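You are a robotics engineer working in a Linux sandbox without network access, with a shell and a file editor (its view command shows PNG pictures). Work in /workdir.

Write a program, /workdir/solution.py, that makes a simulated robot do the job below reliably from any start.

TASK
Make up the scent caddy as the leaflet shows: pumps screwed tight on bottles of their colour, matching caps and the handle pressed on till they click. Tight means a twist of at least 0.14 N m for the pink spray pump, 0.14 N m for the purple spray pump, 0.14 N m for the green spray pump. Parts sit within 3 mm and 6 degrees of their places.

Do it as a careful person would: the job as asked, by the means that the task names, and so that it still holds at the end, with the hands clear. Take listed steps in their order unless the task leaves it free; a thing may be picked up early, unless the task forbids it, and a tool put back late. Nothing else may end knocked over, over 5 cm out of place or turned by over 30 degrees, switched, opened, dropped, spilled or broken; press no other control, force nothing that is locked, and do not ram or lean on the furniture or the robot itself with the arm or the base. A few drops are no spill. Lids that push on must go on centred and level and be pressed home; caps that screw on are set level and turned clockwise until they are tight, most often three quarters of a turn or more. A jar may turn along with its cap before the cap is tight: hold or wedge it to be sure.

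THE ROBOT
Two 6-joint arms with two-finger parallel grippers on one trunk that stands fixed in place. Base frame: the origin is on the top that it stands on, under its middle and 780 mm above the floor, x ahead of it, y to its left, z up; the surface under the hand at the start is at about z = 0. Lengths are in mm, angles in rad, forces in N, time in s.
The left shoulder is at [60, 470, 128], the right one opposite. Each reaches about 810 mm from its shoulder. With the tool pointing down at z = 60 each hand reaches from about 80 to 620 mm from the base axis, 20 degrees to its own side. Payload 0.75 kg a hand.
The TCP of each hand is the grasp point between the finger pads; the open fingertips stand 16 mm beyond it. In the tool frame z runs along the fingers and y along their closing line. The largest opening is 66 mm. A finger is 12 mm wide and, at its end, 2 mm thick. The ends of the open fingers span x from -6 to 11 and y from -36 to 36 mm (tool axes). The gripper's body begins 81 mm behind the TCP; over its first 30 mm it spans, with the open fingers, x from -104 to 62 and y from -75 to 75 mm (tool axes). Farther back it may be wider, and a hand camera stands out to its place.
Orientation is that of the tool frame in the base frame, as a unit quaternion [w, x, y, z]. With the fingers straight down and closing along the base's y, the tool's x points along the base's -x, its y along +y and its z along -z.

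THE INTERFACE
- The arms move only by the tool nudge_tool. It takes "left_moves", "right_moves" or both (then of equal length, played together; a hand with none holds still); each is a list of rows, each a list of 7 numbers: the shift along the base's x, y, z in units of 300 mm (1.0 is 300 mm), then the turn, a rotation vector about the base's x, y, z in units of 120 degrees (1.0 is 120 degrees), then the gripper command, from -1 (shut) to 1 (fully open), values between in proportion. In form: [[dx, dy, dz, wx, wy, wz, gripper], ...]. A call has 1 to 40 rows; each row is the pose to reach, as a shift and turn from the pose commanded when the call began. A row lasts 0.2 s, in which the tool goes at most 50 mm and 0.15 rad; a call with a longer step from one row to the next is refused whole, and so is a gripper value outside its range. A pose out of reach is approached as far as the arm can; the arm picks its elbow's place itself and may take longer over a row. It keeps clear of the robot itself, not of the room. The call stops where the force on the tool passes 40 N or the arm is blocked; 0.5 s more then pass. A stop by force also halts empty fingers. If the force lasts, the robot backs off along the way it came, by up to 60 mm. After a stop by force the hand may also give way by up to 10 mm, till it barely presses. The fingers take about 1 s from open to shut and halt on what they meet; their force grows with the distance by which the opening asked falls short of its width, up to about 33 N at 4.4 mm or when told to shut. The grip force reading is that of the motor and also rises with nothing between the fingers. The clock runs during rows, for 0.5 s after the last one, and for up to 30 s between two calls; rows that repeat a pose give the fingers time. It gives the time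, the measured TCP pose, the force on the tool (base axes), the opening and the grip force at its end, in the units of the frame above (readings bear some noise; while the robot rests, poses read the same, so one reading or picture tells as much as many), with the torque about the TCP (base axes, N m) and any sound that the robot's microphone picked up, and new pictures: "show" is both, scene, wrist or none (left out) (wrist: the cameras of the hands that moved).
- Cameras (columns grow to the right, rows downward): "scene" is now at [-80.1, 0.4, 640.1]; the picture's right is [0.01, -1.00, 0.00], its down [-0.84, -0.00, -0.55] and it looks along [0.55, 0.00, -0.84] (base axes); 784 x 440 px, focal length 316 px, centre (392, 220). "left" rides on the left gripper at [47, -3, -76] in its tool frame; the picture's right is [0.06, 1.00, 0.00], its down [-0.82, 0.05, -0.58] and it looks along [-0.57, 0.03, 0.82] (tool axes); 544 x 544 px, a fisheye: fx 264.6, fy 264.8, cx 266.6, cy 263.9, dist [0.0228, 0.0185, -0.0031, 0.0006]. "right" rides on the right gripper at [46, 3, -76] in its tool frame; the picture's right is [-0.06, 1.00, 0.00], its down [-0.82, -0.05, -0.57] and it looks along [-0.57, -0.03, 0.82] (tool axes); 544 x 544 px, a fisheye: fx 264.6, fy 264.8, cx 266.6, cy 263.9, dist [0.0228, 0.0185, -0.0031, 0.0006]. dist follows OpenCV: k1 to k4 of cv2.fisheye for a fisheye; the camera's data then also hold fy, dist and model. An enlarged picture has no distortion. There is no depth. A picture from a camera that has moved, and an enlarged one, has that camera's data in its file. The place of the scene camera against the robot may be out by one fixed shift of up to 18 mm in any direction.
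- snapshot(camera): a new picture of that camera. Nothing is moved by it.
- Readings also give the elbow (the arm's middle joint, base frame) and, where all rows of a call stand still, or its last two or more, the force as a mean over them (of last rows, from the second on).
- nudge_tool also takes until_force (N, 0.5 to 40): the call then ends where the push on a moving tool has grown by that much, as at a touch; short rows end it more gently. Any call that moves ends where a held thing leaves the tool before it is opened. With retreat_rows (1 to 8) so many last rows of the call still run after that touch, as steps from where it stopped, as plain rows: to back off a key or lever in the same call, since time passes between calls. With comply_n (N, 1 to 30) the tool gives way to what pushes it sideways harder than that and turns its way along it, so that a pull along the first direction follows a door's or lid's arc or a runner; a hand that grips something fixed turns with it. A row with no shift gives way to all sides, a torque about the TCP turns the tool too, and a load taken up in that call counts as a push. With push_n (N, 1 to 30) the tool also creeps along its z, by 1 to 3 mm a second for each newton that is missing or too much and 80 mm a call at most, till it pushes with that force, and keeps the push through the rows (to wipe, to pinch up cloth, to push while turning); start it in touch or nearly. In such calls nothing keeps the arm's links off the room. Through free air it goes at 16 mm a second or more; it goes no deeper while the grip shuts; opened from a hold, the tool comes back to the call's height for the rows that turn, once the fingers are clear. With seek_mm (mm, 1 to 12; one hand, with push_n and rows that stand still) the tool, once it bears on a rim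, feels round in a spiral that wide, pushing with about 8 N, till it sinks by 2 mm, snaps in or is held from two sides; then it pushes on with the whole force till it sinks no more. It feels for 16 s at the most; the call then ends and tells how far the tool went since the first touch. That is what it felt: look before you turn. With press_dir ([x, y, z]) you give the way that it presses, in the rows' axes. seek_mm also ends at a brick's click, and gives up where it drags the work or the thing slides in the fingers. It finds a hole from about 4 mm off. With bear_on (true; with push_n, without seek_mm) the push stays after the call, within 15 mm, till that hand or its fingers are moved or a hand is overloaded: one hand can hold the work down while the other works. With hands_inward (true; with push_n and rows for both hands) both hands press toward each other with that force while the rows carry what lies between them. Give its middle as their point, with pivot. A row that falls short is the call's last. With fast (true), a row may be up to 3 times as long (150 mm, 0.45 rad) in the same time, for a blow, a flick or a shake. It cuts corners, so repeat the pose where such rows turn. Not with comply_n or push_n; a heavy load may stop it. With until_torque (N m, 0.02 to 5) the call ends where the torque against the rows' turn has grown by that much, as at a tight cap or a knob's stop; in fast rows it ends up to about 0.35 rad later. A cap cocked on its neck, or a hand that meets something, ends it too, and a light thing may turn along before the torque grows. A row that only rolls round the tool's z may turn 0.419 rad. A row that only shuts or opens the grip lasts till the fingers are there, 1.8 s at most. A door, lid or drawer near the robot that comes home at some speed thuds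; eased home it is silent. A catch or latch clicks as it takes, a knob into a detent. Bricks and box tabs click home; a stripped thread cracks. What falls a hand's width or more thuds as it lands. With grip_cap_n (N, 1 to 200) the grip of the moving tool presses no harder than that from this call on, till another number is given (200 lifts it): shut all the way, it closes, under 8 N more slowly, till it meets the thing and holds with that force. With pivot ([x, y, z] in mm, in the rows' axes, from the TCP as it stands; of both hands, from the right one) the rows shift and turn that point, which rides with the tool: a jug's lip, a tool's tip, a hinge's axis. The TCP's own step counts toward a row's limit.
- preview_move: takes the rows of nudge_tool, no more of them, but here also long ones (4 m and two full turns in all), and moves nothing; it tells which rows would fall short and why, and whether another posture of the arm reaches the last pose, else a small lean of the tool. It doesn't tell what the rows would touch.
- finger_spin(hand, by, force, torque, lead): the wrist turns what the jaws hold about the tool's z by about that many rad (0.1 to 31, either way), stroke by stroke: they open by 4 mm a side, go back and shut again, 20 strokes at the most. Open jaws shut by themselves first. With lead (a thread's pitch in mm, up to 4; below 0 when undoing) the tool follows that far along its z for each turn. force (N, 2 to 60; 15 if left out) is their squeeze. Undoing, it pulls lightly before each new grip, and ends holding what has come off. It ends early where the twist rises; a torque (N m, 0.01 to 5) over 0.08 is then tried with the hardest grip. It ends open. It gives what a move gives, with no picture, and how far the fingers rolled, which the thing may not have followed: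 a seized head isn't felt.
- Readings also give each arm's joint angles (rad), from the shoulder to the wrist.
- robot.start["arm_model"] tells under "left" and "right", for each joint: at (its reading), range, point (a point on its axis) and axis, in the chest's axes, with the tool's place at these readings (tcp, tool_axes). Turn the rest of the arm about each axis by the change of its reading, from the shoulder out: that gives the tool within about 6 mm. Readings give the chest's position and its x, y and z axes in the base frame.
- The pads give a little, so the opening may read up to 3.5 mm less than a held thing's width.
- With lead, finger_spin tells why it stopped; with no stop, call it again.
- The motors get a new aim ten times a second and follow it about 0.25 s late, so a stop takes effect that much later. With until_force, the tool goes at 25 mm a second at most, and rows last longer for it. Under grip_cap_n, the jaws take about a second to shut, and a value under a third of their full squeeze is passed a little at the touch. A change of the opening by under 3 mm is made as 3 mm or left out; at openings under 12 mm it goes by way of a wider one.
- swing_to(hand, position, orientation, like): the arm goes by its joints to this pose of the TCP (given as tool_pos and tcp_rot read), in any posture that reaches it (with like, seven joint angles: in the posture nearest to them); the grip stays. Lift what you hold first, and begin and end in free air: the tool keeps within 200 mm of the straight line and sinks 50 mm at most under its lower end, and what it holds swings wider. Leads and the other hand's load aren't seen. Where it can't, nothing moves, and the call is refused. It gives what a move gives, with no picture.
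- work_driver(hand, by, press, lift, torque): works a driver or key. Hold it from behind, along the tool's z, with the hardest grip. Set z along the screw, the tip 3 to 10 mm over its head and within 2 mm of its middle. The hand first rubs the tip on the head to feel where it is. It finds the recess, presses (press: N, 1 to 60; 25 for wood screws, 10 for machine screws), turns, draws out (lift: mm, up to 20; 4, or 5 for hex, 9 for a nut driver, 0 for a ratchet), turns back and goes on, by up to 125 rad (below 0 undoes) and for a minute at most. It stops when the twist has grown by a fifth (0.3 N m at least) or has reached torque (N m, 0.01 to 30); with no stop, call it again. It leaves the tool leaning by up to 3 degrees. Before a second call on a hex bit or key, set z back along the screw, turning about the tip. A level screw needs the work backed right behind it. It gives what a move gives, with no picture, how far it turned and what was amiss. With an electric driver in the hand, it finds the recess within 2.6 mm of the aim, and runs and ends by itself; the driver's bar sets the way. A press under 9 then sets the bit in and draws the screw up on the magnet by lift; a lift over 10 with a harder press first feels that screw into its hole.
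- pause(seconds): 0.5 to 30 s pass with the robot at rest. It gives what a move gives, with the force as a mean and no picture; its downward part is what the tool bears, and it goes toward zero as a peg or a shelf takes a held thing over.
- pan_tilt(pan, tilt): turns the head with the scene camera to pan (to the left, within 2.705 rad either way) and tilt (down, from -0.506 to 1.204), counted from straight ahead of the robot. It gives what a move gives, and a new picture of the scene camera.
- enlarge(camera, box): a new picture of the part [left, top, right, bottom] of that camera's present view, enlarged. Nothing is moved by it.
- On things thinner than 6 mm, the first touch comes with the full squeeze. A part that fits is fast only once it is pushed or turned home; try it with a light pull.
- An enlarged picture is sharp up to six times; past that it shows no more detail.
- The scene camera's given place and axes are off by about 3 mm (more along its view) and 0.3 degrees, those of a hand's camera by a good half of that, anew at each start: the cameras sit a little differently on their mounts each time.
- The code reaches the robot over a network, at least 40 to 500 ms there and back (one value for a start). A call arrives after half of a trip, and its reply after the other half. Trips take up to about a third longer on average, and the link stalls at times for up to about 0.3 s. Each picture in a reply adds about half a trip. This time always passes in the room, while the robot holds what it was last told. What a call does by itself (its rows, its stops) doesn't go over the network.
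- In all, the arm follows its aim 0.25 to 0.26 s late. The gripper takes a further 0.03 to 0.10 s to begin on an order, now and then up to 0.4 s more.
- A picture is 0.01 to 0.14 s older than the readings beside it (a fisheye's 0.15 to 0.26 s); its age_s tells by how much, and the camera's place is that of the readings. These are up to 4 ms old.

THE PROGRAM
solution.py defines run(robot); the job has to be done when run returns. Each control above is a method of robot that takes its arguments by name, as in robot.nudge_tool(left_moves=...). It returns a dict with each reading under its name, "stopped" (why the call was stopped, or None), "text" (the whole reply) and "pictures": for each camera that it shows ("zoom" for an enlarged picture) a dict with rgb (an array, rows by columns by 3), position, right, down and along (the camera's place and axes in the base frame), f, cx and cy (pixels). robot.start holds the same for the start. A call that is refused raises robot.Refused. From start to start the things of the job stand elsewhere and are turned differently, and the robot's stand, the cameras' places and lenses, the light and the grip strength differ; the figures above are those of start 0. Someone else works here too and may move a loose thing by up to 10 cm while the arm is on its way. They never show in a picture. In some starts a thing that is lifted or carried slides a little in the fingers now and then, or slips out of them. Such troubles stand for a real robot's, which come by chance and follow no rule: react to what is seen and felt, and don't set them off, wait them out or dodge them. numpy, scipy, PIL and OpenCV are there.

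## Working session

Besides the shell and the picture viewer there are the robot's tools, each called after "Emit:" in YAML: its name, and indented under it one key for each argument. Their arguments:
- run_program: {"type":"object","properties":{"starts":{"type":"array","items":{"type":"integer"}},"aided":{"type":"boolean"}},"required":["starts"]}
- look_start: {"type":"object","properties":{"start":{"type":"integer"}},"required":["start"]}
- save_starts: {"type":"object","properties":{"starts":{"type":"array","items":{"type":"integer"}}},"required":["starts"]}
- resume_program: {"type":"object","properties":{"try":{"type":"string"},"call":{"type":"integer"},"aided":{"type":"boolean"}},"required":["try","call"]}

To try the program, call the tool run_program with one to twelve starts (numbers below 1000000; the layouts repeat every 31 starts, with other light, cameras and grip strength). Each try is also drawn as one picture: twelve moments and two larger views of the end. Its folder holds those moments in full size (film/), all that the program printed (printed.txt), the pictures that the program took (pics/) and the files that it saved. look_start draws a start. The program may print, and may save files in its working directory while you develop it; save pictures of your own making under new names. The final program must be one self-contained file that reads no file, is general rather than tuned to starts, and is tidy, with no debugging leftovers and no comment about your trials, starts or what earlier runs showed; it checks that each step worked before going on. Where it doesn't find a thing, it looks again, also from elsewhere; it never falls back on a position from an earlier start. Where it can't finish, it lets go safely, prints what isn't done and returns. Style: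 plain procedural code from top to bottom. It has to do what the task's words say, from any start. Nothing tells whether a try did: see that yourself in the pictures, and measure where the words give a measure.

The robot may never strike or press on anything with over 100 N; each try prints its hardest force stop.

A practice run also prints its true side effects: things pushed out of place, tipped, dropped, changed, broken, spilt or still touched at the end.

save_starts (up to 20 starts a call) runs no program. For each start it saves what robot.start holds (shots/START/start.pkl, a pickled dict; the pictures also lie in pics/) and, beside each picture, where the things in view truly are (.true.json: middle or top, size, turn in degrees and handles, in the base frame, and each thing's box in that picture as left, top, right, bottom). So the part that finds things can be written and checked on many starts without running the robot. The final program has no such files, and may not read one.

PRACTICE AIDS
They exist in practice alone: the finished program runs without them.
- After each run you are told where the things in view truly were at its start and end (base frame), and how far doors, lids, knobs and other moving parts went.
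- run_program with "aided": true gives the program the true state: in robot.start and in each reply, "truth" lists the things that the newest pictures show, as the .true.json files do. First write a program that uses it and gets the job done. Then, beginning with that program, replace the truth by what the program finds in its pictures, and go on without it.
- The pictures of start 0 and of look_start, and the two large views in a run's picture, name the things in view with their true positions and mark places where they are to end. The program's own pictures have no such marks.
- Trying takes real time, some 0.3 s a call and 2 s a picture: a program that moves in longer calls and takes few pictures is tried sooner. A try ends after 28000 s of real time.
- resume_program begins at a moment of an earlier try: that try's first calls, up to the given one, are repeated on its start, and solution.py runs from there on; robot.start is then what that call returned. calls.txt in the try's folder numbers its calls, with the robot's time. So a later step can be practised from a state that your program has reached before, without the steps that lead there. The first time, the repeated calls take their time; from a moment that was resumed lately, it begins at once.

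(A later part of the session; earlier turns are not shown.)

View /workdir/m1.png

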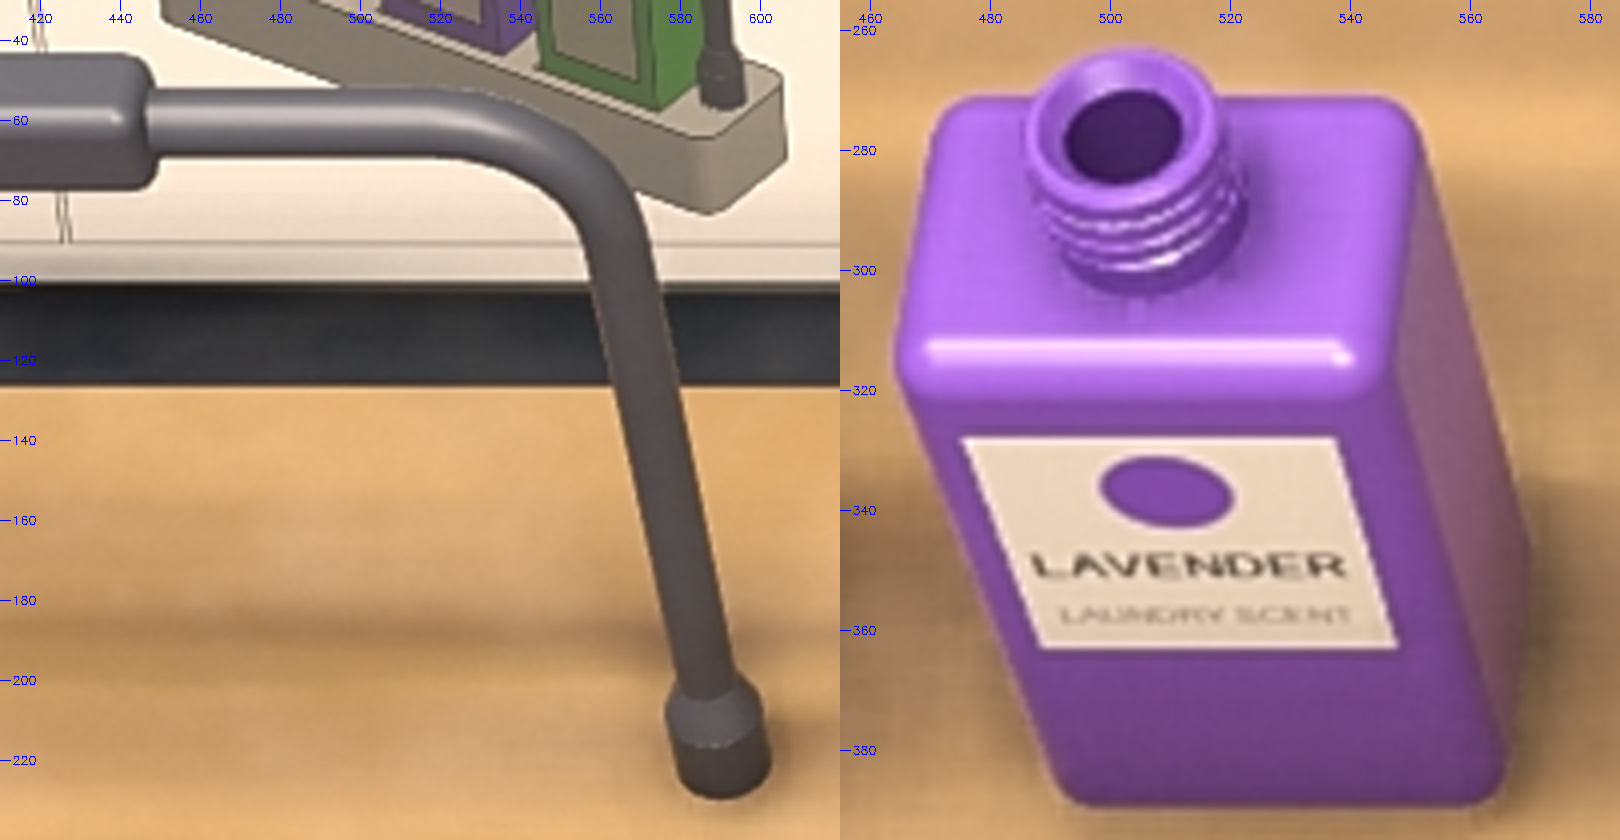

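```bash
cd /workdir
mkdir -p dev/parts; cat > dev/parts/10_shapes.py <<'E'


# ---------------------------------------------------------------- poses

def pose(position=(0, 0, 0), rotation=None):
    T = np.eye(4)
    T[:3, 3] = position
    if rotation is not None:
        T[:3, :3] = rotation
    return T


def turn(axis, degrees):
    axis = np.asarray(axis, float)
    return Rotation.from_rotvec(axis / np.linalg.norm(axis) * np.radians(degrees)).as_matrix()


def rotvec(R):
    return Rotation.from_matrix(R[:3, :3]).as_rotvec()


def inv(T):
    return pose(-T[:3, :3].T @ T[:3, 3], T[:3, :3].T)


def apply(T, points):
    return np.asarray(points, float) @ T[:3, :3].T + T[:3, 3]


def shifted(T, shift):
    return pose(T[:3, 3] + shift, T[:3, :3])


def stepped(T, step):
    """T shifted by step[:3] and turned about its own origin by step[3:]."""
    return pose(T[:3, 3] + step[:3], Rotation.from_rotvec(step[3:]).as_matrix() @ T[:3, :3])


def gap(A, B):
    """The step that leads from B to A."""
    return np.r_[A[:3, 3] - B[:3, 3], rotvec(A[:3, :3] @ B[:3, :3].T)]


def lean(T):
    return np.degrees(np.arccos(np.clip(T[2, 2], -1, 1)))


def heading(T):
    return np.degrees(np.arctan2(T[1, 0] - T[0, 1], T[0, 0] + T[1, 1]))


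def unit(v):
    return v / np.maximum(np.linalg.norm(v, axis=-1, keepdims=True), 1e-12)


# ---------------------------------------------------------------- shapes

def solid(points, kind):
    """A convex piece of one colour, with its faces and edges."""
    points = np.asarray(points, float)
    hull = ConvexHull(points)
    faces = hull.equations
    edges = []
    for f, neighbours in enumerate(hull.neighbors):
        for k, g in enumerate(neighbours):
            if g > f and faces[f, :3] @ faces[g, :3] < 0.99999:
                a, b = points[np.delete(hull.simplices[f], k)]
                cuts = np.linspace(a, b, int(np.linalg.norm(b - a) / 15) + 2)
                edges += [np.r_[p, q, faces[f], faces[g]] for p, q in zip(cuts, cuts[1:])]
    centre = (points.min(0) + points.max(0)) / 2
    return {"kind": kind, "points": points[hull.vertices], "edges": np.array(edges),
            "faces": np.unique(np.round(faces, 4), axis=0), "centre": centre,
            "radius": np.linalg.norm(points - centre, axis=1).max()}


def block(centre, size, radius=0.0, all_round=True):
    """Corner points of a box with rounded edges (only the upright ones unless all_round)."""
    signs = np.array([[x, y, z] for x in (-1, 1) for y in (-1, 1) for z in (-1, 1)])
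    if not radius:
        return centre + signs * np.array(size) / 2
    quarter = np.radians([0, 22.5, 45, 67.5, 90])
    rises = np.radians([0, 30, 60, 90]) if all_round else [0]
    corner = np.array([[np.cos(a) * np.cos(b), np.sin(a) * np.cos(b), np.sin(b)]
                       for a in quarter for b in rises]) * radius
    core = np.array(size) / 2 - radius * np.array([1, 1, all_round])
    return (centre + signs[:, None] * (core + corner)).reshape(-1, 3)


def lathe(profile, at=(0, 0), sides=28):
    """Points of a body turned about z from (radius, height) pairs."""
    a = np.arange(sides) * 2 * np.pi / sides
    return np.vstack([np.c_[at[0] + r * np.cos(a), at[1] + r * np.sin(a), np.full(sides, z)]
                      for r, z in profile])


def rod(a, b, radius, sides=14):
    a, b = np.array(a, float), np.array(b, float)
    R = Rotation.align_vectors([b - a], [[0, 0, 1]])[0].as_matrix()
    return apply(pose(a, R), lathe([(radius, 0), (radius, np.linalg.norm(b - a))], sides=sides))


def board_shape():
    """The board with its jig, rack and holder; the origin is on the table under the holder."""
    pieces = [solid(block((10, 0, 4.5), (320, 740, 9)), "wood"),
              solid(block((0, 0, 24), (52, 222, 30), 8, False), "white"),
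              solid(block((50, -245, 81), (40, 190, 8)), "brown")]
    for s in (-1, 1):
        pieces += [solid(block((50, -245 + 89 * s, 43), (40, 12, 68)), "brown"),
                   solid(block((0, 117.5 * s, 16), (36, 12, 14)), "brown"),
                   solid(block((32.5, 80 * s, 16), (12, 40, 14)), "brown"),
                   solid(block((-32.5, 80 * s, 16), (12, 40, 14)), "brown"),
                   solid(lathe([(3.5, 39), (3.5, 49), (1.5, 52)], (0, PEG * s), 12), "white")]
    return pieces + [solid(block((0, y, 39), (38, 50, 0.1)), "pocket") for y in POCKETS.values()]


def bottle_shape(colour):
    """Origin in the middle of the foot, label toward -x."""
    return [solid(block((0, 0, BODY / 2), (34, 46, BODY), 4), colour),
            solid(lathe([(9, BODY), (9, 95)]), colour),
            solid(block((-17, 0, 45), (0.2, 36, 40)), "label"),
            solid(lathe([(5.5, 94.9), (5.5, 95.05)], sides=20), "mouth")]


def pump_shape(colour):
    """Origin in the middle of the collar's lower rim."""
    return [solid(lathe([(13.2, 0), (13.2, 15), (12.8, 18)]), colour),
            solid(lathe([(9, 18), (9, 25)]), colour),
            solid(lathe([(7, 25), (7, 38)]), "white"),
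            solid(lathe([(1.7, -TUBE), (1.7, 0)], sides=10), "tube")]


def cap_shape(colour):
    """Origin in the middle of the rim."""
    return [solid(lathe([(12.5, 0), (12.5, 24.5), (11.5, 26)]), colour)]


def handle_shape():
    """Origin midway between the mouths of the two sockets."""
    pieces = [solid(block((0, 0, GRIP), (16, 80, 14), 3), "grey")]
    for s in (-1, 1):
        bend = [(0, s * (PEG - 25 + 25 * np.sin(a)), GRIP - 25 + 25 * np.cos(a))
                for a in np.radians([0, 30, 60, 90])]
        line = [(0, 40 * s, GRIP)] + bend + [(0, PEG * s, 22)]
        pieces += [solid(rod(a, b, 5), "grey") for a, b in zip(line, line[1:])]
        pieces.append(solid(lathe([(8, 0), (8, 16), (5, 22)], (0, PEG * s), 20), "grey"))
    return pieces


def hand_shape(width):
    """What the hand hides, in tool axes."""
    pieces = [solid(block((-21, 0, -130), (166, 150, 90)), "hand")]
    for s in (-1, 1):
        outline = [(x, s * (width / 2 + y), z) for x, y, z in FINGER]
        pieces.append(solid(outline, "hand"))
    return pieces
E
cat > dev/parts/00_head.py <<'E'
"""Makes up the scent caddy: bottles, pumps, caps and handle, in the leaflet's order."""
import cv2
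import numpy as np
from scipy.spatial import ConvexHull
from scipy.spatial.transform import Rotation

# Sizes of the parts in mm.
POCKETS = {"pink": 62.0, "purple": 0.0, "green": -62.0}   # along the holder, as on the leaflet
PEG = 101.0          # handle pegs from the holder's middle
BODY = 80.0          # height of a bottle's shoulder
TUBE = 66.0          # dip tube below the collar
GRIP = 143.0         # the handle's grip above its sockets
FINGER = [(-7, -1, 17), (9, -1, 17), (-7, 4, 17), (9, 4, 17),
          (-30, -1, -62), (24, -1, -62), (-30, 42, -50), (24, 42, -50)]
HUES = {"green": 100.0, "purple": 268.0, "pink": 340.0}
WOOD = np.array([212.0, 165.0, 108.0])
X, Y, Z = np.eye(3)
E
cat > dev/parts/20_vision.py <<'E'


# ---------------------------------------------------------------- pictures

def camera_pose(picture):
    axes = np.array([picture["right"], picture["down"], picture["along"]], float).T
    return pose(picture["position"], Rotation.from_matrix(axes).as_matrix())


def project(picture, points):
    """Array coordinates of points that are given in the camera's axes."""
    centre = np.array([picture["cx"], picture["cy"]]) - 0.5
    focal = np.array([picture["f"], picture.get("fy", picture["f"])])
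    if "dist" not in picture:
        return centre + focal * points[..., :2] / np.maximum(points[..., 2:], 1e-3)
    r = np.maximum(np.hypot(points[..., 0], points[..., 1]), 1e-9)
    a = np.arctan2(r, points[..., 2])
    bent = a * np.polyval([*picture["dist"][::-1], 1], np.minimum(a, 1.5) ** 2)
    return centre + focal * points[..., :2] * (bent / r)[..., None]


def sight_lines(picture, pixels):
    """Unit vectors in the camera's axes through the given array coordinates."""
    centre = np.array([picture["cx"], picture["cy"]]) - 0.5
    flat = (np.asarray(pixels, float) - centre) / [picture["f"], picture.get("fy", picture["f"])]
    if "dist" not in picture:
        return unit(np.concatenate([flat, np.ones_like(flat[..., :1])], -1))
    bent = a = np.linalg.norm(flat, axis=-1, keepdims=True)
    for _ in range(6):
        a = bent / np.polyval([*picture["dist"][::-1], 1], a ** 2)
    return np.concatenate([unit(flat) * np.sin(a), np.cos(a)], -1)


def in_view(picture, pixels, margin=2):
    height, width = picture["rgb"].shape[:2]
    u, v = pixels[..., 0], pixels[..., 1]
    inside = (u > margin) & (v > margin) & (u < width - 1 - margin) & (v < height - 1 - margin)
    if "dist" in picture:
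        inside &= np.hypot(u - picture["cx"], v - picture["cy"]) < 1.06 * picture["f"]
        inside &= v < picture["cy"] + 0.72 * picture["f"]
    return inside


def sample(image, pixels):
    grid = np.ascontiguousarray(pixels.reshape(len(pixels), -1, 2), np.float32)
    values = cv2.remap(image, grid, None, cv2.INTER_LINEAR, borderMode=cv2.BORDER_REPLICATE)
    return values.reshape(pixels.shape[:-1] + image.shape[2:])


def ramp(values, zero, one):
    return np.clip((values - zero) / (one - zero), 0, 1)


def prepare(picture):
    """Adds hue, saturation and brightness, with the light evened out on the board's wood."""
    rgb = cv2.GaussianBlur(np.asarray(picture["rgb"], np.float32), (0, 0), 0.7)
    hue, sat, val = cv2.split(cv2.cvtColor(rgb, cv2.COLOR_RGB2HSV))
    wood = (abs(hue - 34) < 14) & (sat > 0.25) & (sat < 0.75) & (val > 70)
    if wood.mean() > 0.01:
        rgb = rgb * (WOOD / np.median(rgb[wood], axis=0)).astype(np.float32)
    picture.update(even=rgb, hsv=cv2.split(cv2.cvtColor(rgb, cv2.COLOR_RGB2HSV)), maps={})
    return picture


def likeness(picture, kind):
    """How much each pixel looks like a piece of this kind."""
    if kind not in picture["maps"]:
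        hue, sat, val = picture["hsv"]
        if kind in HUES:
            off = abs((hue - HUES[kind] + 180) % 360 - 180)
            like = ramp(off, 34, 20) * ramp(sat, 0.12, 0.28) * ramp(val, 30, 55)
        elif kind == "wood":
            like = ramp(abs(hue - 33), 16, 8) * ramp(sat, 0.2, 0.35) * ramp(val, 70, 110)
        elif kind == "brown":
            like = ramp(abs(hue - 18), 13, 8) * ramp(sat, 0.25, 0.4) * ramp(val, 25, 45)
        elif kind in ("white", "label", "tube"):
            like = ramp(sat, 0.42, 0.16) * ramp(val, 60, 100)
        elif kind == "grey":
            like = ramp(sat, 0.45, 0.25) * ramp(val, 190, 140)
        else:
            like = -2.5 * np.log(val + 20)
        picture["maps"][kind] = like.astype(np.float32)
    return picture["maps"][kind]


# ---------------------------------------------------------------- fitting shapes to pictures

def first_hits(eye, rays, placed):
    """For each ray from the eye the index of the first piece that it meets, or -1."""
    nearest, which = np.full(len(rays), np.inf), np.full(len(rays), -1)
    for i, (piece, T) in enumerate(placed):
        to_centre = apply(T, piece["centre"]) - eye
        along = rays @ to_centre
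        near = np.flatnonzero(to_centre @ to_centre - np.maximum(along, 0) ** 2 < piece["radius"] ** 2)
        if not len(near):
            continue
        faces = piece["faces"]
        height = faces[:, :3] @ apply(inv(T), eye) + faces[:, 3]
        slope = rays[near] @ T[:3, :3] @ faces[:, :3].T
        t = -height / np.where(abs(slope) < 1e-9, 1e-9, slope)
        enter = np.where(slope < 0, t, -np.inf).max(1)
        leave = np.where(slope >= 0, t, np.inf).min(1)
        hit = (enter < leave) & (enter > 0) & (enter < nearest[near])
        nearest[near[hit]], which[near[hit]] = enter[hit], i
    return which


def chain(names, poses):
    """The product of poses, given by name or outright."""
    T = np.eye(4)
    for name in names:
        T = T @ (poses[name] if isinstance(name, str) else name)
    return T


def outline(picture, camera, bodies, poses, spacing):
    """Visible outline points of the bodies, each with its place in the picture and its normal."""
    eye, placed, owner, found = camera[:3, 3], [], [], []
    for b, (pieces, names) in enumerate(bodies):
        T = chain(names, poses)
        local = apply(inv(T), eye)
        for piece in pieces:
            placed.append((piece, T))
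            owner.append(b)
            e = piece["edges"]
            e = e[(e[:, 6:9] @ local + e[:, 9] > 0) != (e[:, 10:13] @ local + e[:, 13] > 0)]
            if piece["kind"] == "hand" or not len(e):
                continue
            length = np.linalg.norm(unit(e[:, :3] - local) - unit(e[:, 3:6] - local), axis=1) * picture["f"]
            ends = np.cumsum(length)
            step = max(spacing * (2.5 if piece["kind"] == "wood" else 1), ends[-1] / 400)
            marks = np.arange(step / 2, ends[-1], step)
            k = np.searchsorted(ends, marks)
            e, share = e[k], ((ends[k] - marks) / length[k])[:, None]
            points = e[:, :3] * share + e[:, 3:6] * (1 - share)
            out = unit(np.cross(e[:, 3:6] - e[:, :3], points - local))
            out *= np.sign(np.sum(out * (points - piece["centre"]), 1, keepdims=True))
            found.append(np.c_[points, apply(T, points), out @ T[:3, :3].T,
                               unit(e[:, 3:6] - e[:, :3]) @ T[:3, :3].T, np.full(len(e), len(placed) - 1)])
    found = np.vstack(found)
    found = found[in_view(picture, project(picture, apply(inv(camera), found[:, 3:6])))]
    rays, out, index = unit(found[:, 3:6] - eye), found[:, 6:9] / picture["f"], found[:, 12].astype(int)
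    kinds = np.array([piece["kind"] for piece, _ in placed] + [""])
    hits = first_hits(eye, unit(np.vstack([rays - out, rays + out, rays + 4 * out, rays - 4 * out])), placed)
    inner, outer, beyond, within = hits.reshape(4, -1)
    kind = kinds[index]
    keep = (inner == index) & (kinds[outer] != kind) & (kinds[beyond] != kind)
    keep &= (kinds[outer] != "hand") & (kinds[beyond] != "hand") & (kinds[within] != "hand")
    keep &= (kind != "wood") | (outer < 0)
    keep &= (kind != "pocket") | (kinds[outer] == "white")
    keep &= (kind != "white") | (kinds[outer] != "pocket")
    found, index = found[keep], index[keep]
    seen = apply(inv(camera), found[:, 3:6])
    pixels = project(picture, seen)
    tangent = unit(project(picture, seen + 0.05 * found[:, 9:12] @ camera[:3, :3]) - pixels)
    normal = tangent[:, ::-1] * [1, -1]
    outward = project(picture, seen + 0.05 * found[:, 6:9] @ camera[:3, :3]) - pixels
    normal *= np.sign(np.sum(normal * outward, 1, keepdims=True))
    return {"local": found[:, :3], "pixels": pixels, "normal": normal, "kind": kinds[index],
            "body": np.array(owner)[index]}


def find_edges(picture, marks, reach):
    """How far out along each normal the piece's colour ends, and how clear that is."""
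    step = max(0.5, reach / 24)
    span = max(3, int(round(2 / step)))
    count = int(reach / step) + span + 1
    offsets = np.arange(-count, count + 1) * step
    lines = marks["pixels"][:, None] + marks["normal"][:, None] * offsets[:, None]
    like = np.zeros(lines.shape[:2], np.float32)
    for kind in set(marks["kind"]):
        like[marks["kind"] == kind] = sample(likeness(picture, kind), lines[marks["kind"] == kind])
    kernel = np.r_[np.ones(span), 0, -np.ones(span)][None] / span
    drop = np.minimum(cv2.filter2D(like, -1, kernel, borderType=cv2.BORDER_REPLICATE), 1)
    drop *= in_view(picture, lines, 1) * (abs(offsets) <= reach)
    best = np.argmax(drop * (1 - 0.4 * abs(offsets) / reach), 1)
    rows = np.arange(len(best))
    offset, clear = offsets[best], ramp(drop[rows, best], 0.15, 0.5)
    if reach <= 8:
        colours = sample(picture["even"], lines)
        slope = np.sum(np.gradient(colours, axis=1) ** 2, -1)
        for _ in range(3):
            weight = slope ** 1.5 * np.exp(-((offsets - offset[:, None]) / 1.6) ** 2) + 1e-12
            offset = weight @ offsets / weight.sum(1)
    return offset, clear


def fit(views, bodies, poses, slack, reaches):
    """Moves the poses named in slack till the bodies' outlines lie on the views' edges.

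    views: (picture, chain of its camera); bodies: (pieces, chain); slack: for each pose that may
    move its six standard deviations, in mm and degrees. Gives the poses and, for each view and
    body, the number of outline points and the share of them that lie on an edge.
    """
    prior, poses, names = poses, dict(poses), list(slack)
    scale = np.concatenate([np.r_[slack[n][:3], np.radians(slack[n][3:])] for n in names])

    def misfit(trial, matches):
        rest = []
        for (picture, camera), marks in zip(views, matches):
            back = inv(chain(camera, trial))
            T = np.array([back @ chain(links, trial) for _, links in bodies])[marks["body"]]
            seen = np.einsum("nij,nj->ni", T[:, :3, :3], marks["local"]) + T[:, :3, 3]
            rest.append(np.sum((project(picture, seen) - marks["pixels"]) * marks["normal"], 1) - marks["offset"])
        return np.concatenate(rest)

    def moved(step):
        return {**poses, **{n: stepped(poses[n], step[6 * i:6 * i + 6]) for i, n in enumerate(names)}}

    for reach in reaches:
        matches = []
        for picture, camera in views:
            marks = outline(picture, chain(camera, poses), bodies, poses, 5 if reach > 8 else 3)
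            marks["offset"], marks["clear"] = np.zeros((2, len(marks["kind"])))
            if len(marks["kind"]):
                marks["offset"], marks["clear"] = find_edges(picture, marks, reach)
            matches.append(marks)
        clear = np.concatenate([marks["clear"] for marks in matches])
        rest = misfit(poses, matches)
        slopes = np.array([misfit(moved(s * 1e-3), matches) - rest for s in np.diag(scale)]).T * 1e3
        drift = np.concatenate([gap(poses[n], prior[n]) for n in names]) / scale
        step = np.zeros(len(scale))
        for width in np.geomspace(reach, max(0.7, reach / 6), 8):
            weight = clear / (1 + ((rest + slopes @ step) / width) ** 2) ** 2 / max(1.5, reach / 2) ** 2
            weighted = slopes.T * weight
            step = -np.linalg.solve(weighted @ slopes + np.eye(len(scale)), weighted @ rest + drift)
        poses = moved(step * scale)
    good = np.split((abs(rest + slopes @ step) < 1.5) & (clear > 0.3),
                    np.cumsum([len(marks["kind"]) for marks in matches])[:-1])
    support = [[(int(np.sum(marks["body"] == b)), float(np.sum(ok[marks["body"] == b])) / max(1, np.sum(marks["body"] == b)))
                for b in range(len(bodies))] for marks, ok in zip(matches, good)]
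    return poses, support
E
cat > dev/common.py <<'E'
import glob,pickle,json,time,sys,os
import numpy as np,cv2
np.set_printoptions(suppress=True,linewidth=200,precision=2)
src=''.join(open(f).read() for f in sorted(glob.glob('/workdir/dev/parts/[0-8]*.py')))
exec(compile(src,'parts','exec'),globals())
def loadpic(path):
    p=json.load(open(path[:-4]+'.json')); p['rgb']=cv2.imread(path)[...,::-1].copy()
    if 'dist' in p: p['dist']=np.array(p['dist'])
    return p
def draw(pic,cam,bodies,poses,k=1,reach=4):
    im=cv2.resize(np.ascontiguousarray(pic['rgb'][...,::-1]),None,fx=k,fy=k,interpolation=cv2.INTER_CUBIC)
    m=outline(pic,chain(cam,poses),bodies,poses,3)
    if not len(m['kind']): return im
    off,cl=find_edges(pic,m,reach)
    for p,o,c in zip(m['pixels'],off,cl):
        col=(0,0,255) if c<.3 else (255,255,0) if abs(o)<1 else (0,255,255)
        q=(p+.5)*k-.5
        cv2.circle(im,(int(q[0]*16),int(q[1]*16)),14,col,-1,cv2.LINE_AA,4)
    return im
def truth(s):
    T={}
    for c in ['scene','left','right']:
        for t in json.load(open(f'/workdir/shots/{s}/pics/000_{c}.true.json'))['things']: T[t['name']]=t
    return T
def true_bodies(s):
    T=truth(s); h=T['white bottle holder']['centre']; B=[(BOARD,['board'])]; P={'board':pose([h[0],h[1],0])}
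    for c in HUES:
        for n,nm,f,dz in(('bottle','scent bottle',bottle_shape,9),('pump','spray pump',pump_shape,85),('cap','dust cap',cap_shape,None)):
            t=T[f'{c} {nm}']
            if t['tilt']: continue
            P[c+n]=pose([*t['centre'][:2],dz or t['foot_top_z'][0]]);B.append((f(c),[c+n]))
    P['handle']=pose([*T['grey carrying handle']['centre'][:2],9]);B.append((handle_shape(),['handle']))
    return B,P
BOARD=board_shape()
def quatT(r,h):
    q=r[h+'_tcp_rot']; return pose(r[h+'_tool_pos'],Rotation.from_quat([q[1],q[2],q[3],q[0]]).as_matrix())
def sg(g): return np.r_[g[:3],np.degrees(g[3:])]
E
cat > dev/t1.py <<'E'
exec(open('/workdir/dev/common.py').read())
log=pickle.load(open('runs/006_start0/log.pkl','rb'))
B,P=true_bodies(0)
ims=[]
for i,(h,r,pic) in enumerate(log):
    t=time.time()
    pic=prepare(dict(pic)); H=quatT(r,h); M=inv(H)@camera_pose(pic)
    bodies=B+[(hand_shape(r[h+'_width']),['hand'])]
    Q,sup=fit([(pic,['hand',M])],bodies,{**P,'hand':H},{'hand':[10,10,10,5,5,5]},[40,30,20,12,6,3,3])
    g=sg(gap(Q['hand'],H))
    print(i,h,np.array(r[h+'_joint angles'])[[0,1,3,4,5,6]],g,np.array(sup[0][0]),round(time.time()-t,2))
    ims.append(draw(pic,['hand',M],bodies,Q))
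cv2.imwrite('m1.png',np.vstack([np.hstack([ims[i] for i in s]) for s in ([1,8,14],[17,19,28])]))
E
python3 dev/t1.py
```

```text
0 left [1.   0.29 1.19 0.   1.67 1.  ] [-1.06  1.91  4.18 -0.1   0.28  3.88] [489.    0.9] 0.23
1 left [0.99 0.53 0.99 0.   1.62 1.  ] [-1.54  1.23  4.07 -0.07  0.19  3.88] [586.     0.84] 0.18
2 left [0.99 0.55 0.96 0.02 1.64 0.21] [-0.53  2.25  4.43 -0.01  0.29  3.94] [431.    0.9] 0.15
3 left [ 0.99  0.57  0.93  0.02  1.67 -0.57] [1.2  1.79 4.09 0.3  0.27 4.  ] [611.     0.92] 0.15
4 left [ 0.99  0.59  0.9   0.02  1.7  -1.35] [ 1.94  0.66  4.12  0.45 -0.03  3.88] [463.     0.96] 0.16
5 left [1.   0.57 0.96 0.   1.62 1.  ] [-1.74  1.26  3.91 -0.05  0.07  3.87] [604.     0.87] 0.17
6 left [ 1.    0.57  0.96 -0.01  1.64  1.78] [-2.05  0.02  3.96 -0.19 -0.07  3.97] [553.     0.85] 0.15
7 left [ 1.01  0.57  0.93 -0.03  1.67  2.57] [-0.78 -1.49  3.87 -0.07 -0.11  3.98] [456.     0.84] 0.15
8 left [0.97 0.46 1.3  0.31 1.   2.43] [-1.31 -0.39  4.04 -0.16  1.77  3.43] [680.     0.82] 0.15
9 left [1.02 0.62 0.99 0.27 1.11 2.54] [-1.36  0.07  4.36 -0.31  1.88  3.51] [661.     0.88] 0.15
10 left [1.02 0.64 1.   0.29 1.08 0.95] [-1.9   2.07  2.89 -0.2   2.04  3.31] [525.     0.93] 0.16
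11 left [ 1.01  0.65  0.89  0.31  1.2  -0.61] [0.59 3.08 2.86 0.2  2.12 3.34] [408.     0.92] 0.14
12 left [ 0.91  0.17  1.39  0.03  1.62 -0.67] [1.58 1.92 4.16 0.33 0.26 3.97] [470.     0.86] 0.18
13 left [ 0.77 -0.02  1.68  0.02  1.51 -0.81] [1.6  1.69 3.93 0.36 0.28 3.95] [421.     0.86] 0.18
14 left [ 0.59 -0.18  1.85  0.02  1.5  -0.98] [1.11 1.64 4.05 0.45 0.3  3.93] [321.     0.84] 0.17
15 left [ 0.59 -0.2   1.87  0.02  1.47  0.58] [-0.84  0.93  4.33  0.17  0.46  3.88] [202.     0.86] 0.16
16 left [0.61 0.19 1.32 0.02 1.63 0.61] [-1.22  0.85  3.77  0.16  0.33  3.95] [263.     0.89] 0.16
17 left [ 1.28 -0.03  2.01 -0.58  1.05  1.55] [-2.89  0.01  4.19 -1.98  0.26  3.53] [366.     0.95] 0.18
18 right [0.96 0.41 1.18 0.   1.54 0.95] [-0.54  0.4   2.3   0.4   1.01  0.53] [598.     0.75] 0.16
19 right [0.96 0.42 1.19 0.01 1.55 0.17] [-1.34  0.16  2.63  0.3   1.07  0.54] [544.     0.87] 0.16
20 right [ 0.95  0.42  1.18  0.02  1.57 -0.62] [-1.93 -0.75  2.91  0.28  1.01  0.56] [594.     0.86] 0.17
21 right [0.95 0.42 1.19 0.   1.54 0.95] [-0.76  0.42  2.28  0.36  0.95  0.5 ] [608.     0.77] 0.16
22 right [ 0.96  0.42  1.19 -0.01  1.55  1.74] [0.24 0.14 2.95 0.53 1.07 0.59] [657.     0.82] 0.16
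23 right [ 0.96  0.42  1.18 -0.02  1.56  2.53] [ 0.84 -1.16  2.44  0.58  1.09  0.54] [543.     0.74] 0.15
24 right [0.92 0.34 1.41 0.34 1.02 2.37] [ 1.61 -1.92  2.62  0.81  0.55  0.49] [645.     0.84] 0.16
25 right [0.97 0.45 1.26 0.37 0.98 2.4 ] [ 1.57 -1.92  2.87  0.66  0.49  0.5 ] [585.    0.9] 0.18
26 right [1.06 0.41 1.36 0.06 0.79 1.04] [ 0.3  -0.85  2.84  0.1   0.64  0.24] [488.     0.93] 0.18
27 right [0.68 0.22 1.44 0.01 1.51 0.69] [-0.52  0.9   1.59  0.54  1.05  0.37] [514.    0.8] 0.15
28 right [0.56 0.1  1.59 0.01 1.46 0.55] [-0.37  1.39  2.27  0.61  0.94  0.48] [440.    0.8] 0.16
29 right [0.41 0.01 1.7  0.01 1.45 0.41] [-0.11  1.59  2.26  0.68  0.86  0.49] [353.     0.81] 0.14
30 right [ 0.72 -0.13  1.98  0.01  1.29  0.72] [-0.35  1.5   2.51  0.46  1.04  0.33] [326.     0.92] 0.16
31 right [ 0.29 -0.33  2.26  0.01  1.21  0.28] [-0.46  1.62  1.94  0.84  0.63  0.3 ] [174.     0.94] 0.14
32 right [ 0.93 -0.22  2.33 -0.84  0.76  1.48] [ 1.   -1.24  0.67 -0.18  1.39 -0.57] [324.    0.9] 0.15
33 right [0.94 0.41 1.44 0.   1.29 0.94] [-0.44  0.73  2.24  0.27  0.98  0.32] [555.     0.94] 0.15
```

View /workdir/m1.png

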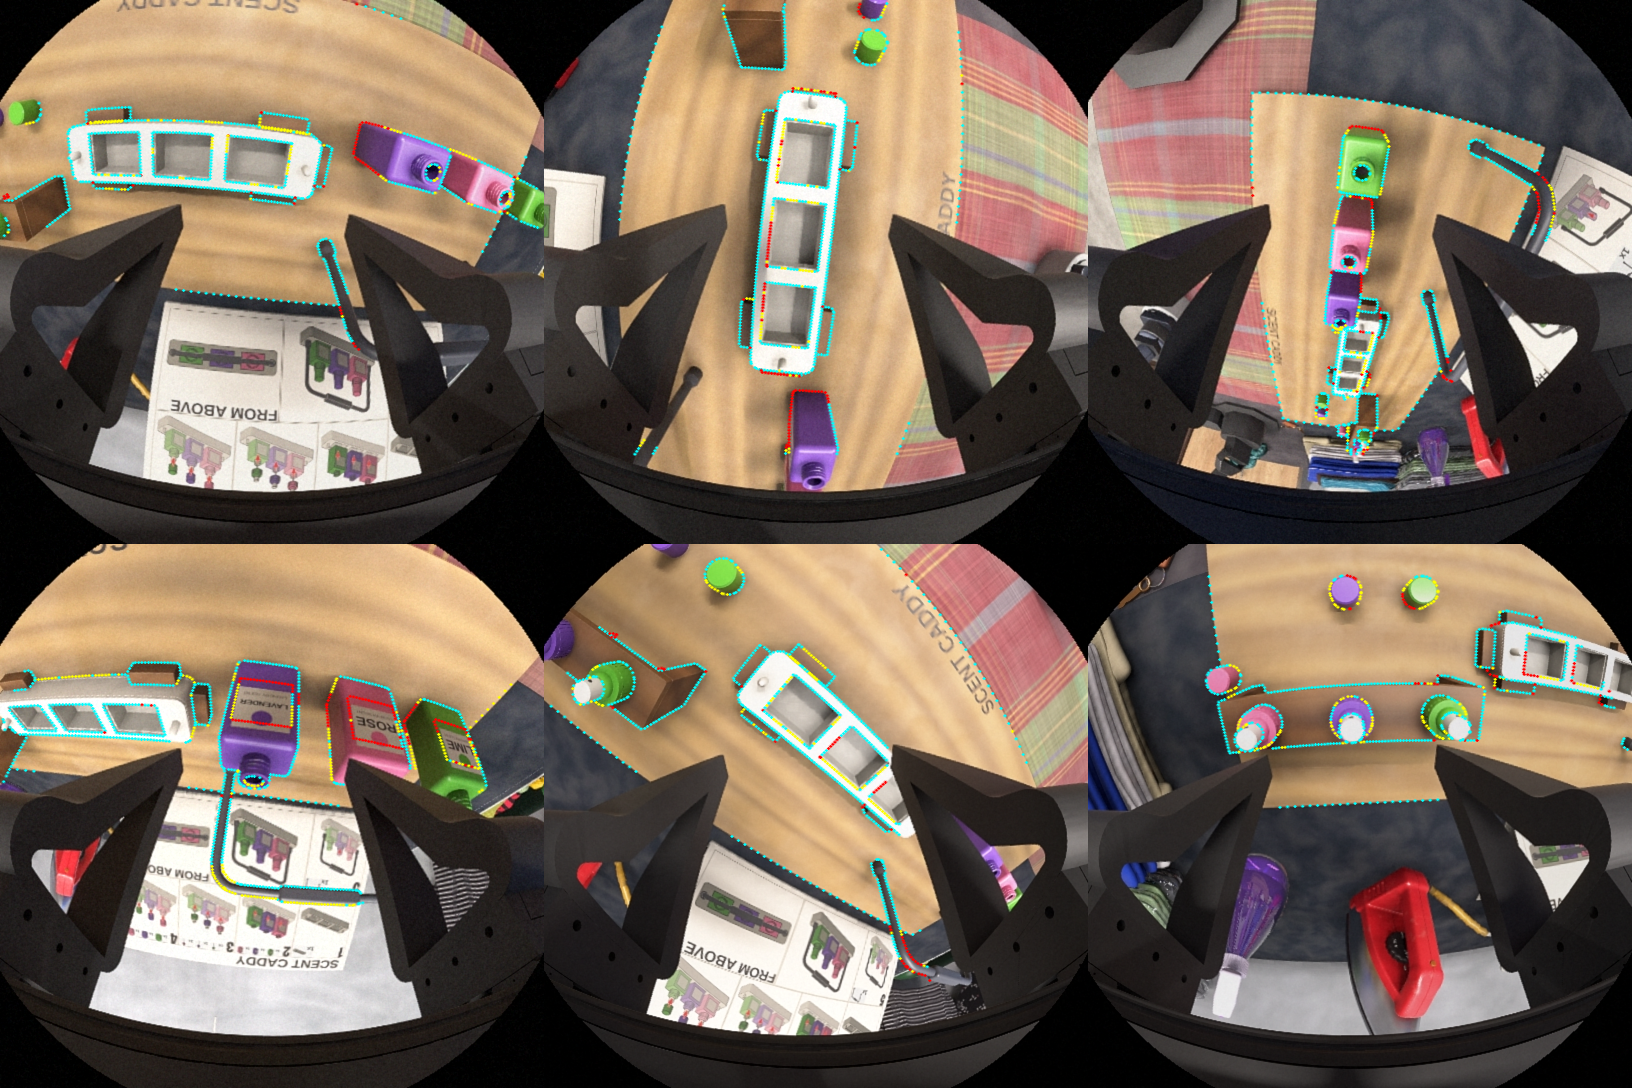

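```bash
cd /workdir; cat > dev/t2.py <<'E'
exec(open('/workdir/dev/common.py').read())
B,P=true_bodies(0)
D='runs/004_start0/pics/'
pics=[prepare(loadpic(D+f)) for f in ('001_scene.png','007_zoom.png','008_zoom.png','009_zoom.png')]
C=camera_pose(pics[0])
Q,sup=fit([(p,['scene']) for p in pics],B,{**P,'scene':C},{'scene':[10,10,10,.5,.5,.5]},[40,20,10,6,3,3])
print(sg(gap(Q['scene'],C)))
def back(i,uv,axis,val):
    d=Q['scene'][:3,:3]@sight_lines(pics[i],np.array(uv)-.5);p=Q['scene'][:3,3]
    return np.round(p+d*(val-p[axis])/d[axis],1)
for uv in [(475,327.7),(538,328),(488.5,363),(548,363)]: print('label',back(2,uv,0,288))
for uv in [(486,277),(518,277),(502,263),(502,289.5),(492.3,277.5),(512,277.5),(502,270)]: print('neck',back(2,uv,2,104))
print('neck base',back(2,(506,304.5),0,296))
Q2,sup=fit([(p,['scene']) for p in pics[1:]],B,Q,{n:[3,3,.01,.01,.01,3] for n in P if n!='board'},[6,3,3])
for n in P: print(n,sg(gap(Q2[n],P[n])))
ims=[draw(p,['scene'],B,Q2,2) for p in pics[1:]]
cv2.imwrite('m1.png',np.vstack([ims[1][60:820,330:1250],]))
cv2.imwrite('m2.png',np.vstack([ims[0][300:720,130:1100],ims[2][100:820,330:1300]]))
pickle.dump(Q,open('dev/Q0.pkl','wb'))
E
python3 dev/t2.py
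```

```text
[-5.12 -3.43 -9.34  0.06 -0.24 -0.26]
label [288.  167.5  79. ]
label [288.  132.7  78.7]
label [288.  167.4  42.7]
label [288.  133.1  42.7]
neck [304.2 158.5 104. ]
neck [304.2 141.1 104. ]
neck [313.7 151.  104. ]
neck [295.9 148.7 104. ]
neck [303.9 155.  104. ]
neck [303.9 144.3 104. ]
neck [309.  150.4 104. ]
neck base [296.  149.3  89.9]
board [0. 0. 0. 0. 0. 0.]
greenbottle [-0.04  0.08 -0.   -0.   -0.   -2.5 ]
greenpump [ 0.24 -0.29  0.   -0.    0.    0.04]
greencap [ 0.55  0.69 -0.    0.   -0.    0.11]
purplebottle [ 0.29 -0.4  -0.   -0.   -0.   -0.38]
purplepump [ 0.25 -0.22  0.   -0.    0.    0.06]
purplecap [ 0.63  0.56 -0.    0.   -0.    0.03]
pinkbottle [ 0.03 -0.05 -0.   -0.   -0.   -1.91]
pinkpump [ 0.3  -0.29  0.    0.   -0.    0.1 ]
pinkcap [ 1.04 -0.61  0.   -0.   -0.    0.23]
handle [-0.54  0.12 -0.    0.   -0.    0.18]
```

View /workdir/m1.png

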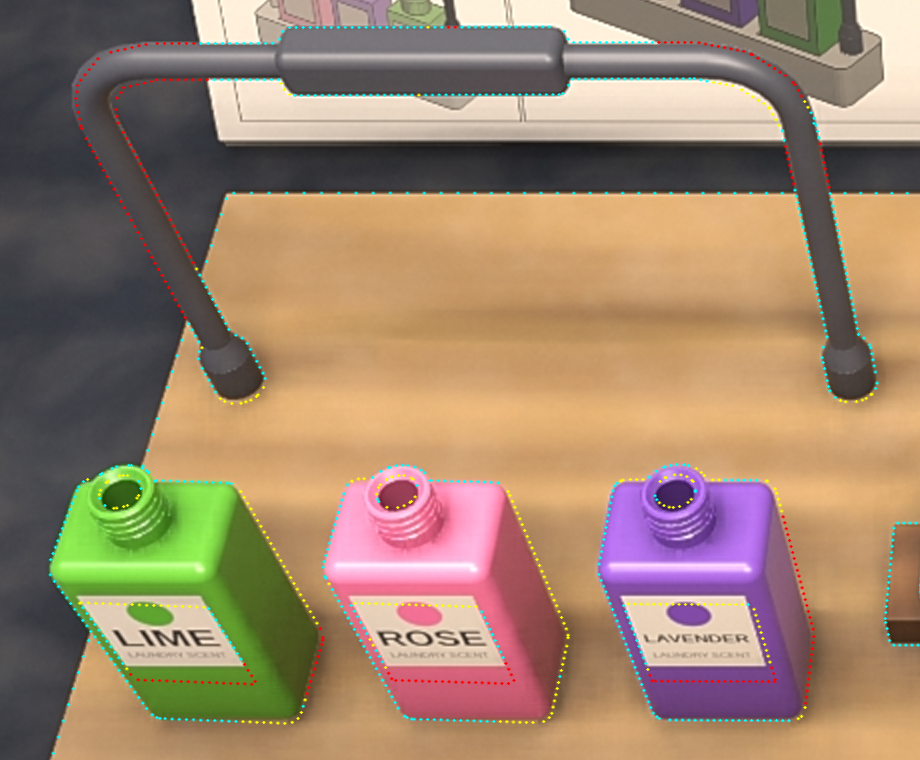

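View /workdir/m2.png

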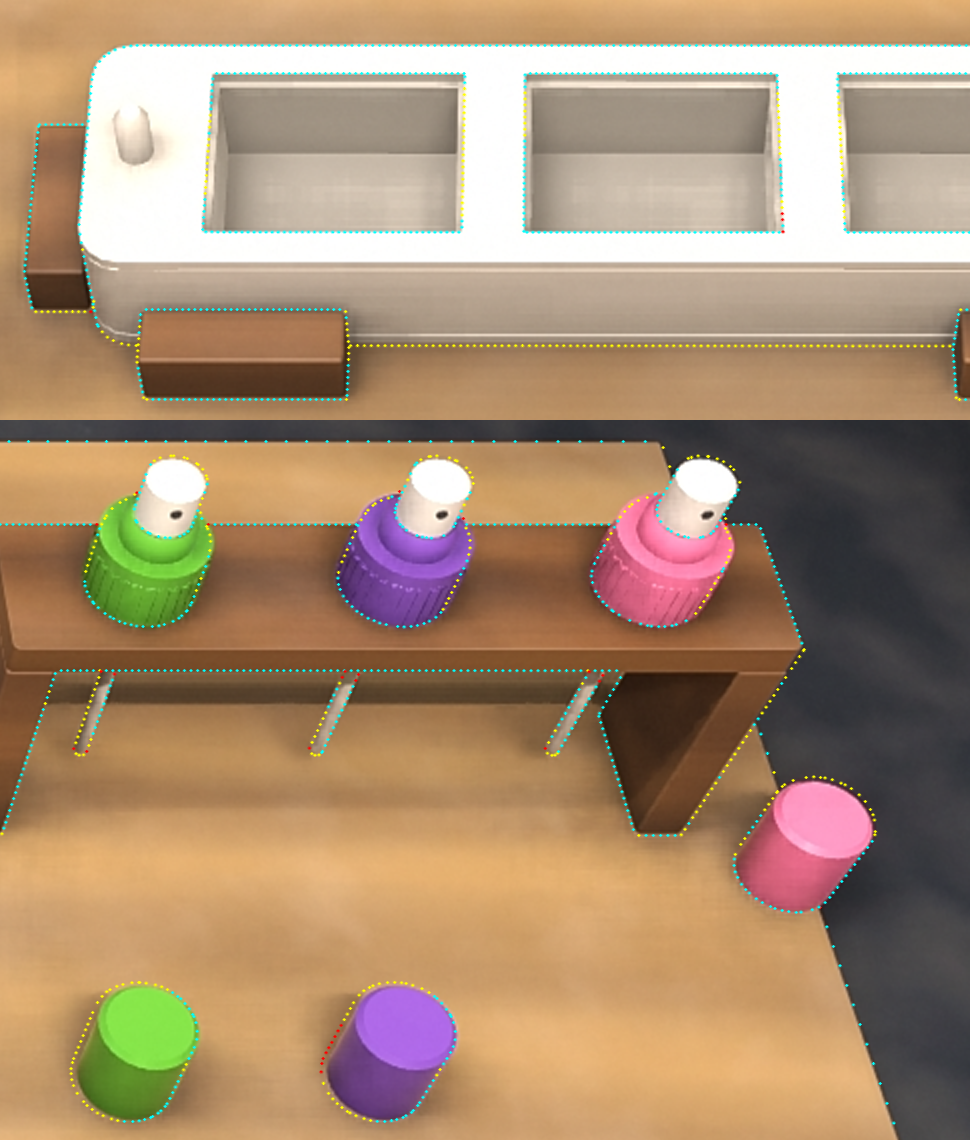

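```bash
cd /workdir; cat > dev/t3.py <<'E'
exec(open('/workdir/dev/common.py').read())
from scipy.optimize import minimize
B,P=true_bodies(0)
D='runs/004_start0/pics/'
Q=pickle.load(open('dev/Q0.pkl','rb'))
sp=[prepare(loadpic(D+f)) for f in ('001_scene.png','007_zoom.png','008_zoom.png','009_zoom.png')]
Q,_=fit([(p,['scene']) for p in sp],B[:1],Q,{'scene':[10,10,10,.5,.5,.5]},[3,3])
print(sg(gap(Q['scene'],camera_pose(sp[0]))))
V=[(p,Q['scene'],[]) for p in sp[1:]]
log=pickle.load(open('runs/006_start0/log.pkl','rb'))
Z_={17:'050',32:'092',33:'097'}
for i in (13,14,16,17,28,30,31,32,33):
    h,r,pic=log[i]
    pic=prepare(dict(pic)); H=quatT(r,h); M=inv(H)@camera_pose(pic)
    hb=[(hand_shape(r[h+'_width']),['hand'])]
    q,sup=fit([(pic,['hand',M])],B+hb,{**P,'hand':H},{'hand':[10,10,10,5,5,5]},[40,20,12,6,3,3])
    ex=[(hb[0][0],[q['hand']])]
    V.append((pic,q['hand']@M,ex))
    if i in Z_: V.append((prepare(loadpic(f'runs/006_start0/pics/{Z_[i]}_zoom.png')),q['hand']@M,ex))
def cost(make,names,x,views):
    bodies=[(make(n,x),l) if l[0] in names else (s,l) for s,l in B for n in [l[0]]]
    idx=[i for i,(s,l) in enumerate(B) if l[0] in names]
    tot=0;n=0
    for k in views:
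        pic,C,ex=V[k]
        m=outline(pic,C,[bodies[i] for i in idx]+[b for i,b in enumerate(bodies) if i not in idx and i==0]+ex,P,3)
        s=m['body']<len(idx)
        if not s.any(): continue
        m={a:b[s] for a,b in m.items()}
        o,c=find_edges(pic,m,6)
        tot+=np.sum(c*np.log1p((o/.7)**2));n+=c.sum()
    return tot/n
def col(n): return [c for c in HUES if n.startswith(c)][0]
def opt(make,names,x0,views):
    x=np.array(x0,float)
    c0=cost(make,names,x,views)
    for st in (.8,.4,.2):
        for i in range(len(x)):
            e=np.eye(len(x))[i]*st
            ts=np.array([-2,-1,0,1,2]); cs=[cost(make,names,x+t*e,views) for t in ts]
            a=np.polyfit(ts,cs,2)
            x=x+e*(np.clip(-a[1]/2/a[0],-2,2) if a[0]>0 else ts[np.argmin(cs)])
    print(names[0],x,c0,cost(make,names,x,views),flush=True)
print(len(V))
opt(lambda n,x:[solid(lathe([(x[0],0),(x[1],x[2]-1),(x[1]-x[3],x[2])]),col(n))],['greencap','purplecap'],[12,12,25.5,1],[2,8,9])
opt(lambda n,x:[solid(lathe([(x[0],x[8]),(x[0],15),(x[1],x[2])]),col(n)),solid(lathe([(x[3],18),(x[3],x[4])]),col(n)),solid(lathe([(x[5],x[4]),(x[5],x[6])]),'white'),solid(lathe([(1.7,-x[7]),(1.7,0)],sides=10),'tube')],['greenpump','purplepump','pinkpump'],[13.2,12.8,18,9,25,7,38,66,0],[2,8,11,12])
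opt(lambda n,x:[solid(block((0,0,x[2]/2),(x[0],x[1],x[2]),x[3]),col(n)),solid(lathe([(x[4],x[2]),(x[4],x[5])]),col(n)),solid(block((-17,0,x[6]),(.2,x[7],x[8])),'label'),solid(lathe([(x[9],x[10]-.05),(x[9],x[10]+.05)],sides=20),'mouth')] ,['greenbottle','purplebottle','pinkbottle'],[34,46,80,4,9,95,52,35,36,5.5,95.2],[1,3,4,6,7])
def hs(n,x):
    pieces = [solid(block((0, 0, x[0]), (x[1], 80, x[2]), 3), "grey")]
    for s in (-1, 1):
        bend = [(0, s * (PEG - x[3] + x[3] * np.sin(a)), x[0] - x[3] + x[3] * np.cos(a)) for a in np.radians([0, 30, 60, 90])]
        line = [(0, 40 * s, x[0])] + bend + [(0, PEG * s, 22)]
        pieces += [solid(rod(a, b, x[4]), "grey") for a, b in zip(line, line[1:])]
        pieces.append(solid(lathe([(x[5], 0), (x[5], x[6]), (5, x[7])], (0, PEG * s), 20), "grey"))
    return pieces
opt(hs,['handle'],[143,16,14,25,5,8,16,22],[1,4,5,6,7])
E
time python3 dev/t3.py
```

```text
[ -5.55  -3.2  -10.13   0.03  -0.3   -0.26]
15
greencap [11.28 11.61 26.16  2.21] 1.3664656909953043 0.9875554372533628
greenpump [13.05 13.86 18.12  8.95 25.36  6.75 37.8  64.2  -1.16] 1.204879306040762 0.7052632192817213
greenbottle [33.06 45.62 80.32  4.12  8.69 95.34 51.86 34.36 36.37  2.7  92.4 ] 0.860780170653183 0.5798025979489422
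handle [142.64  15.92  14.24  22.2    4.84   7.61  15.07  21.26] 1.0055745979751054 0.7395041917454048
real	0m45.234s
user	1m0.496s
sys	0m0.479s
```

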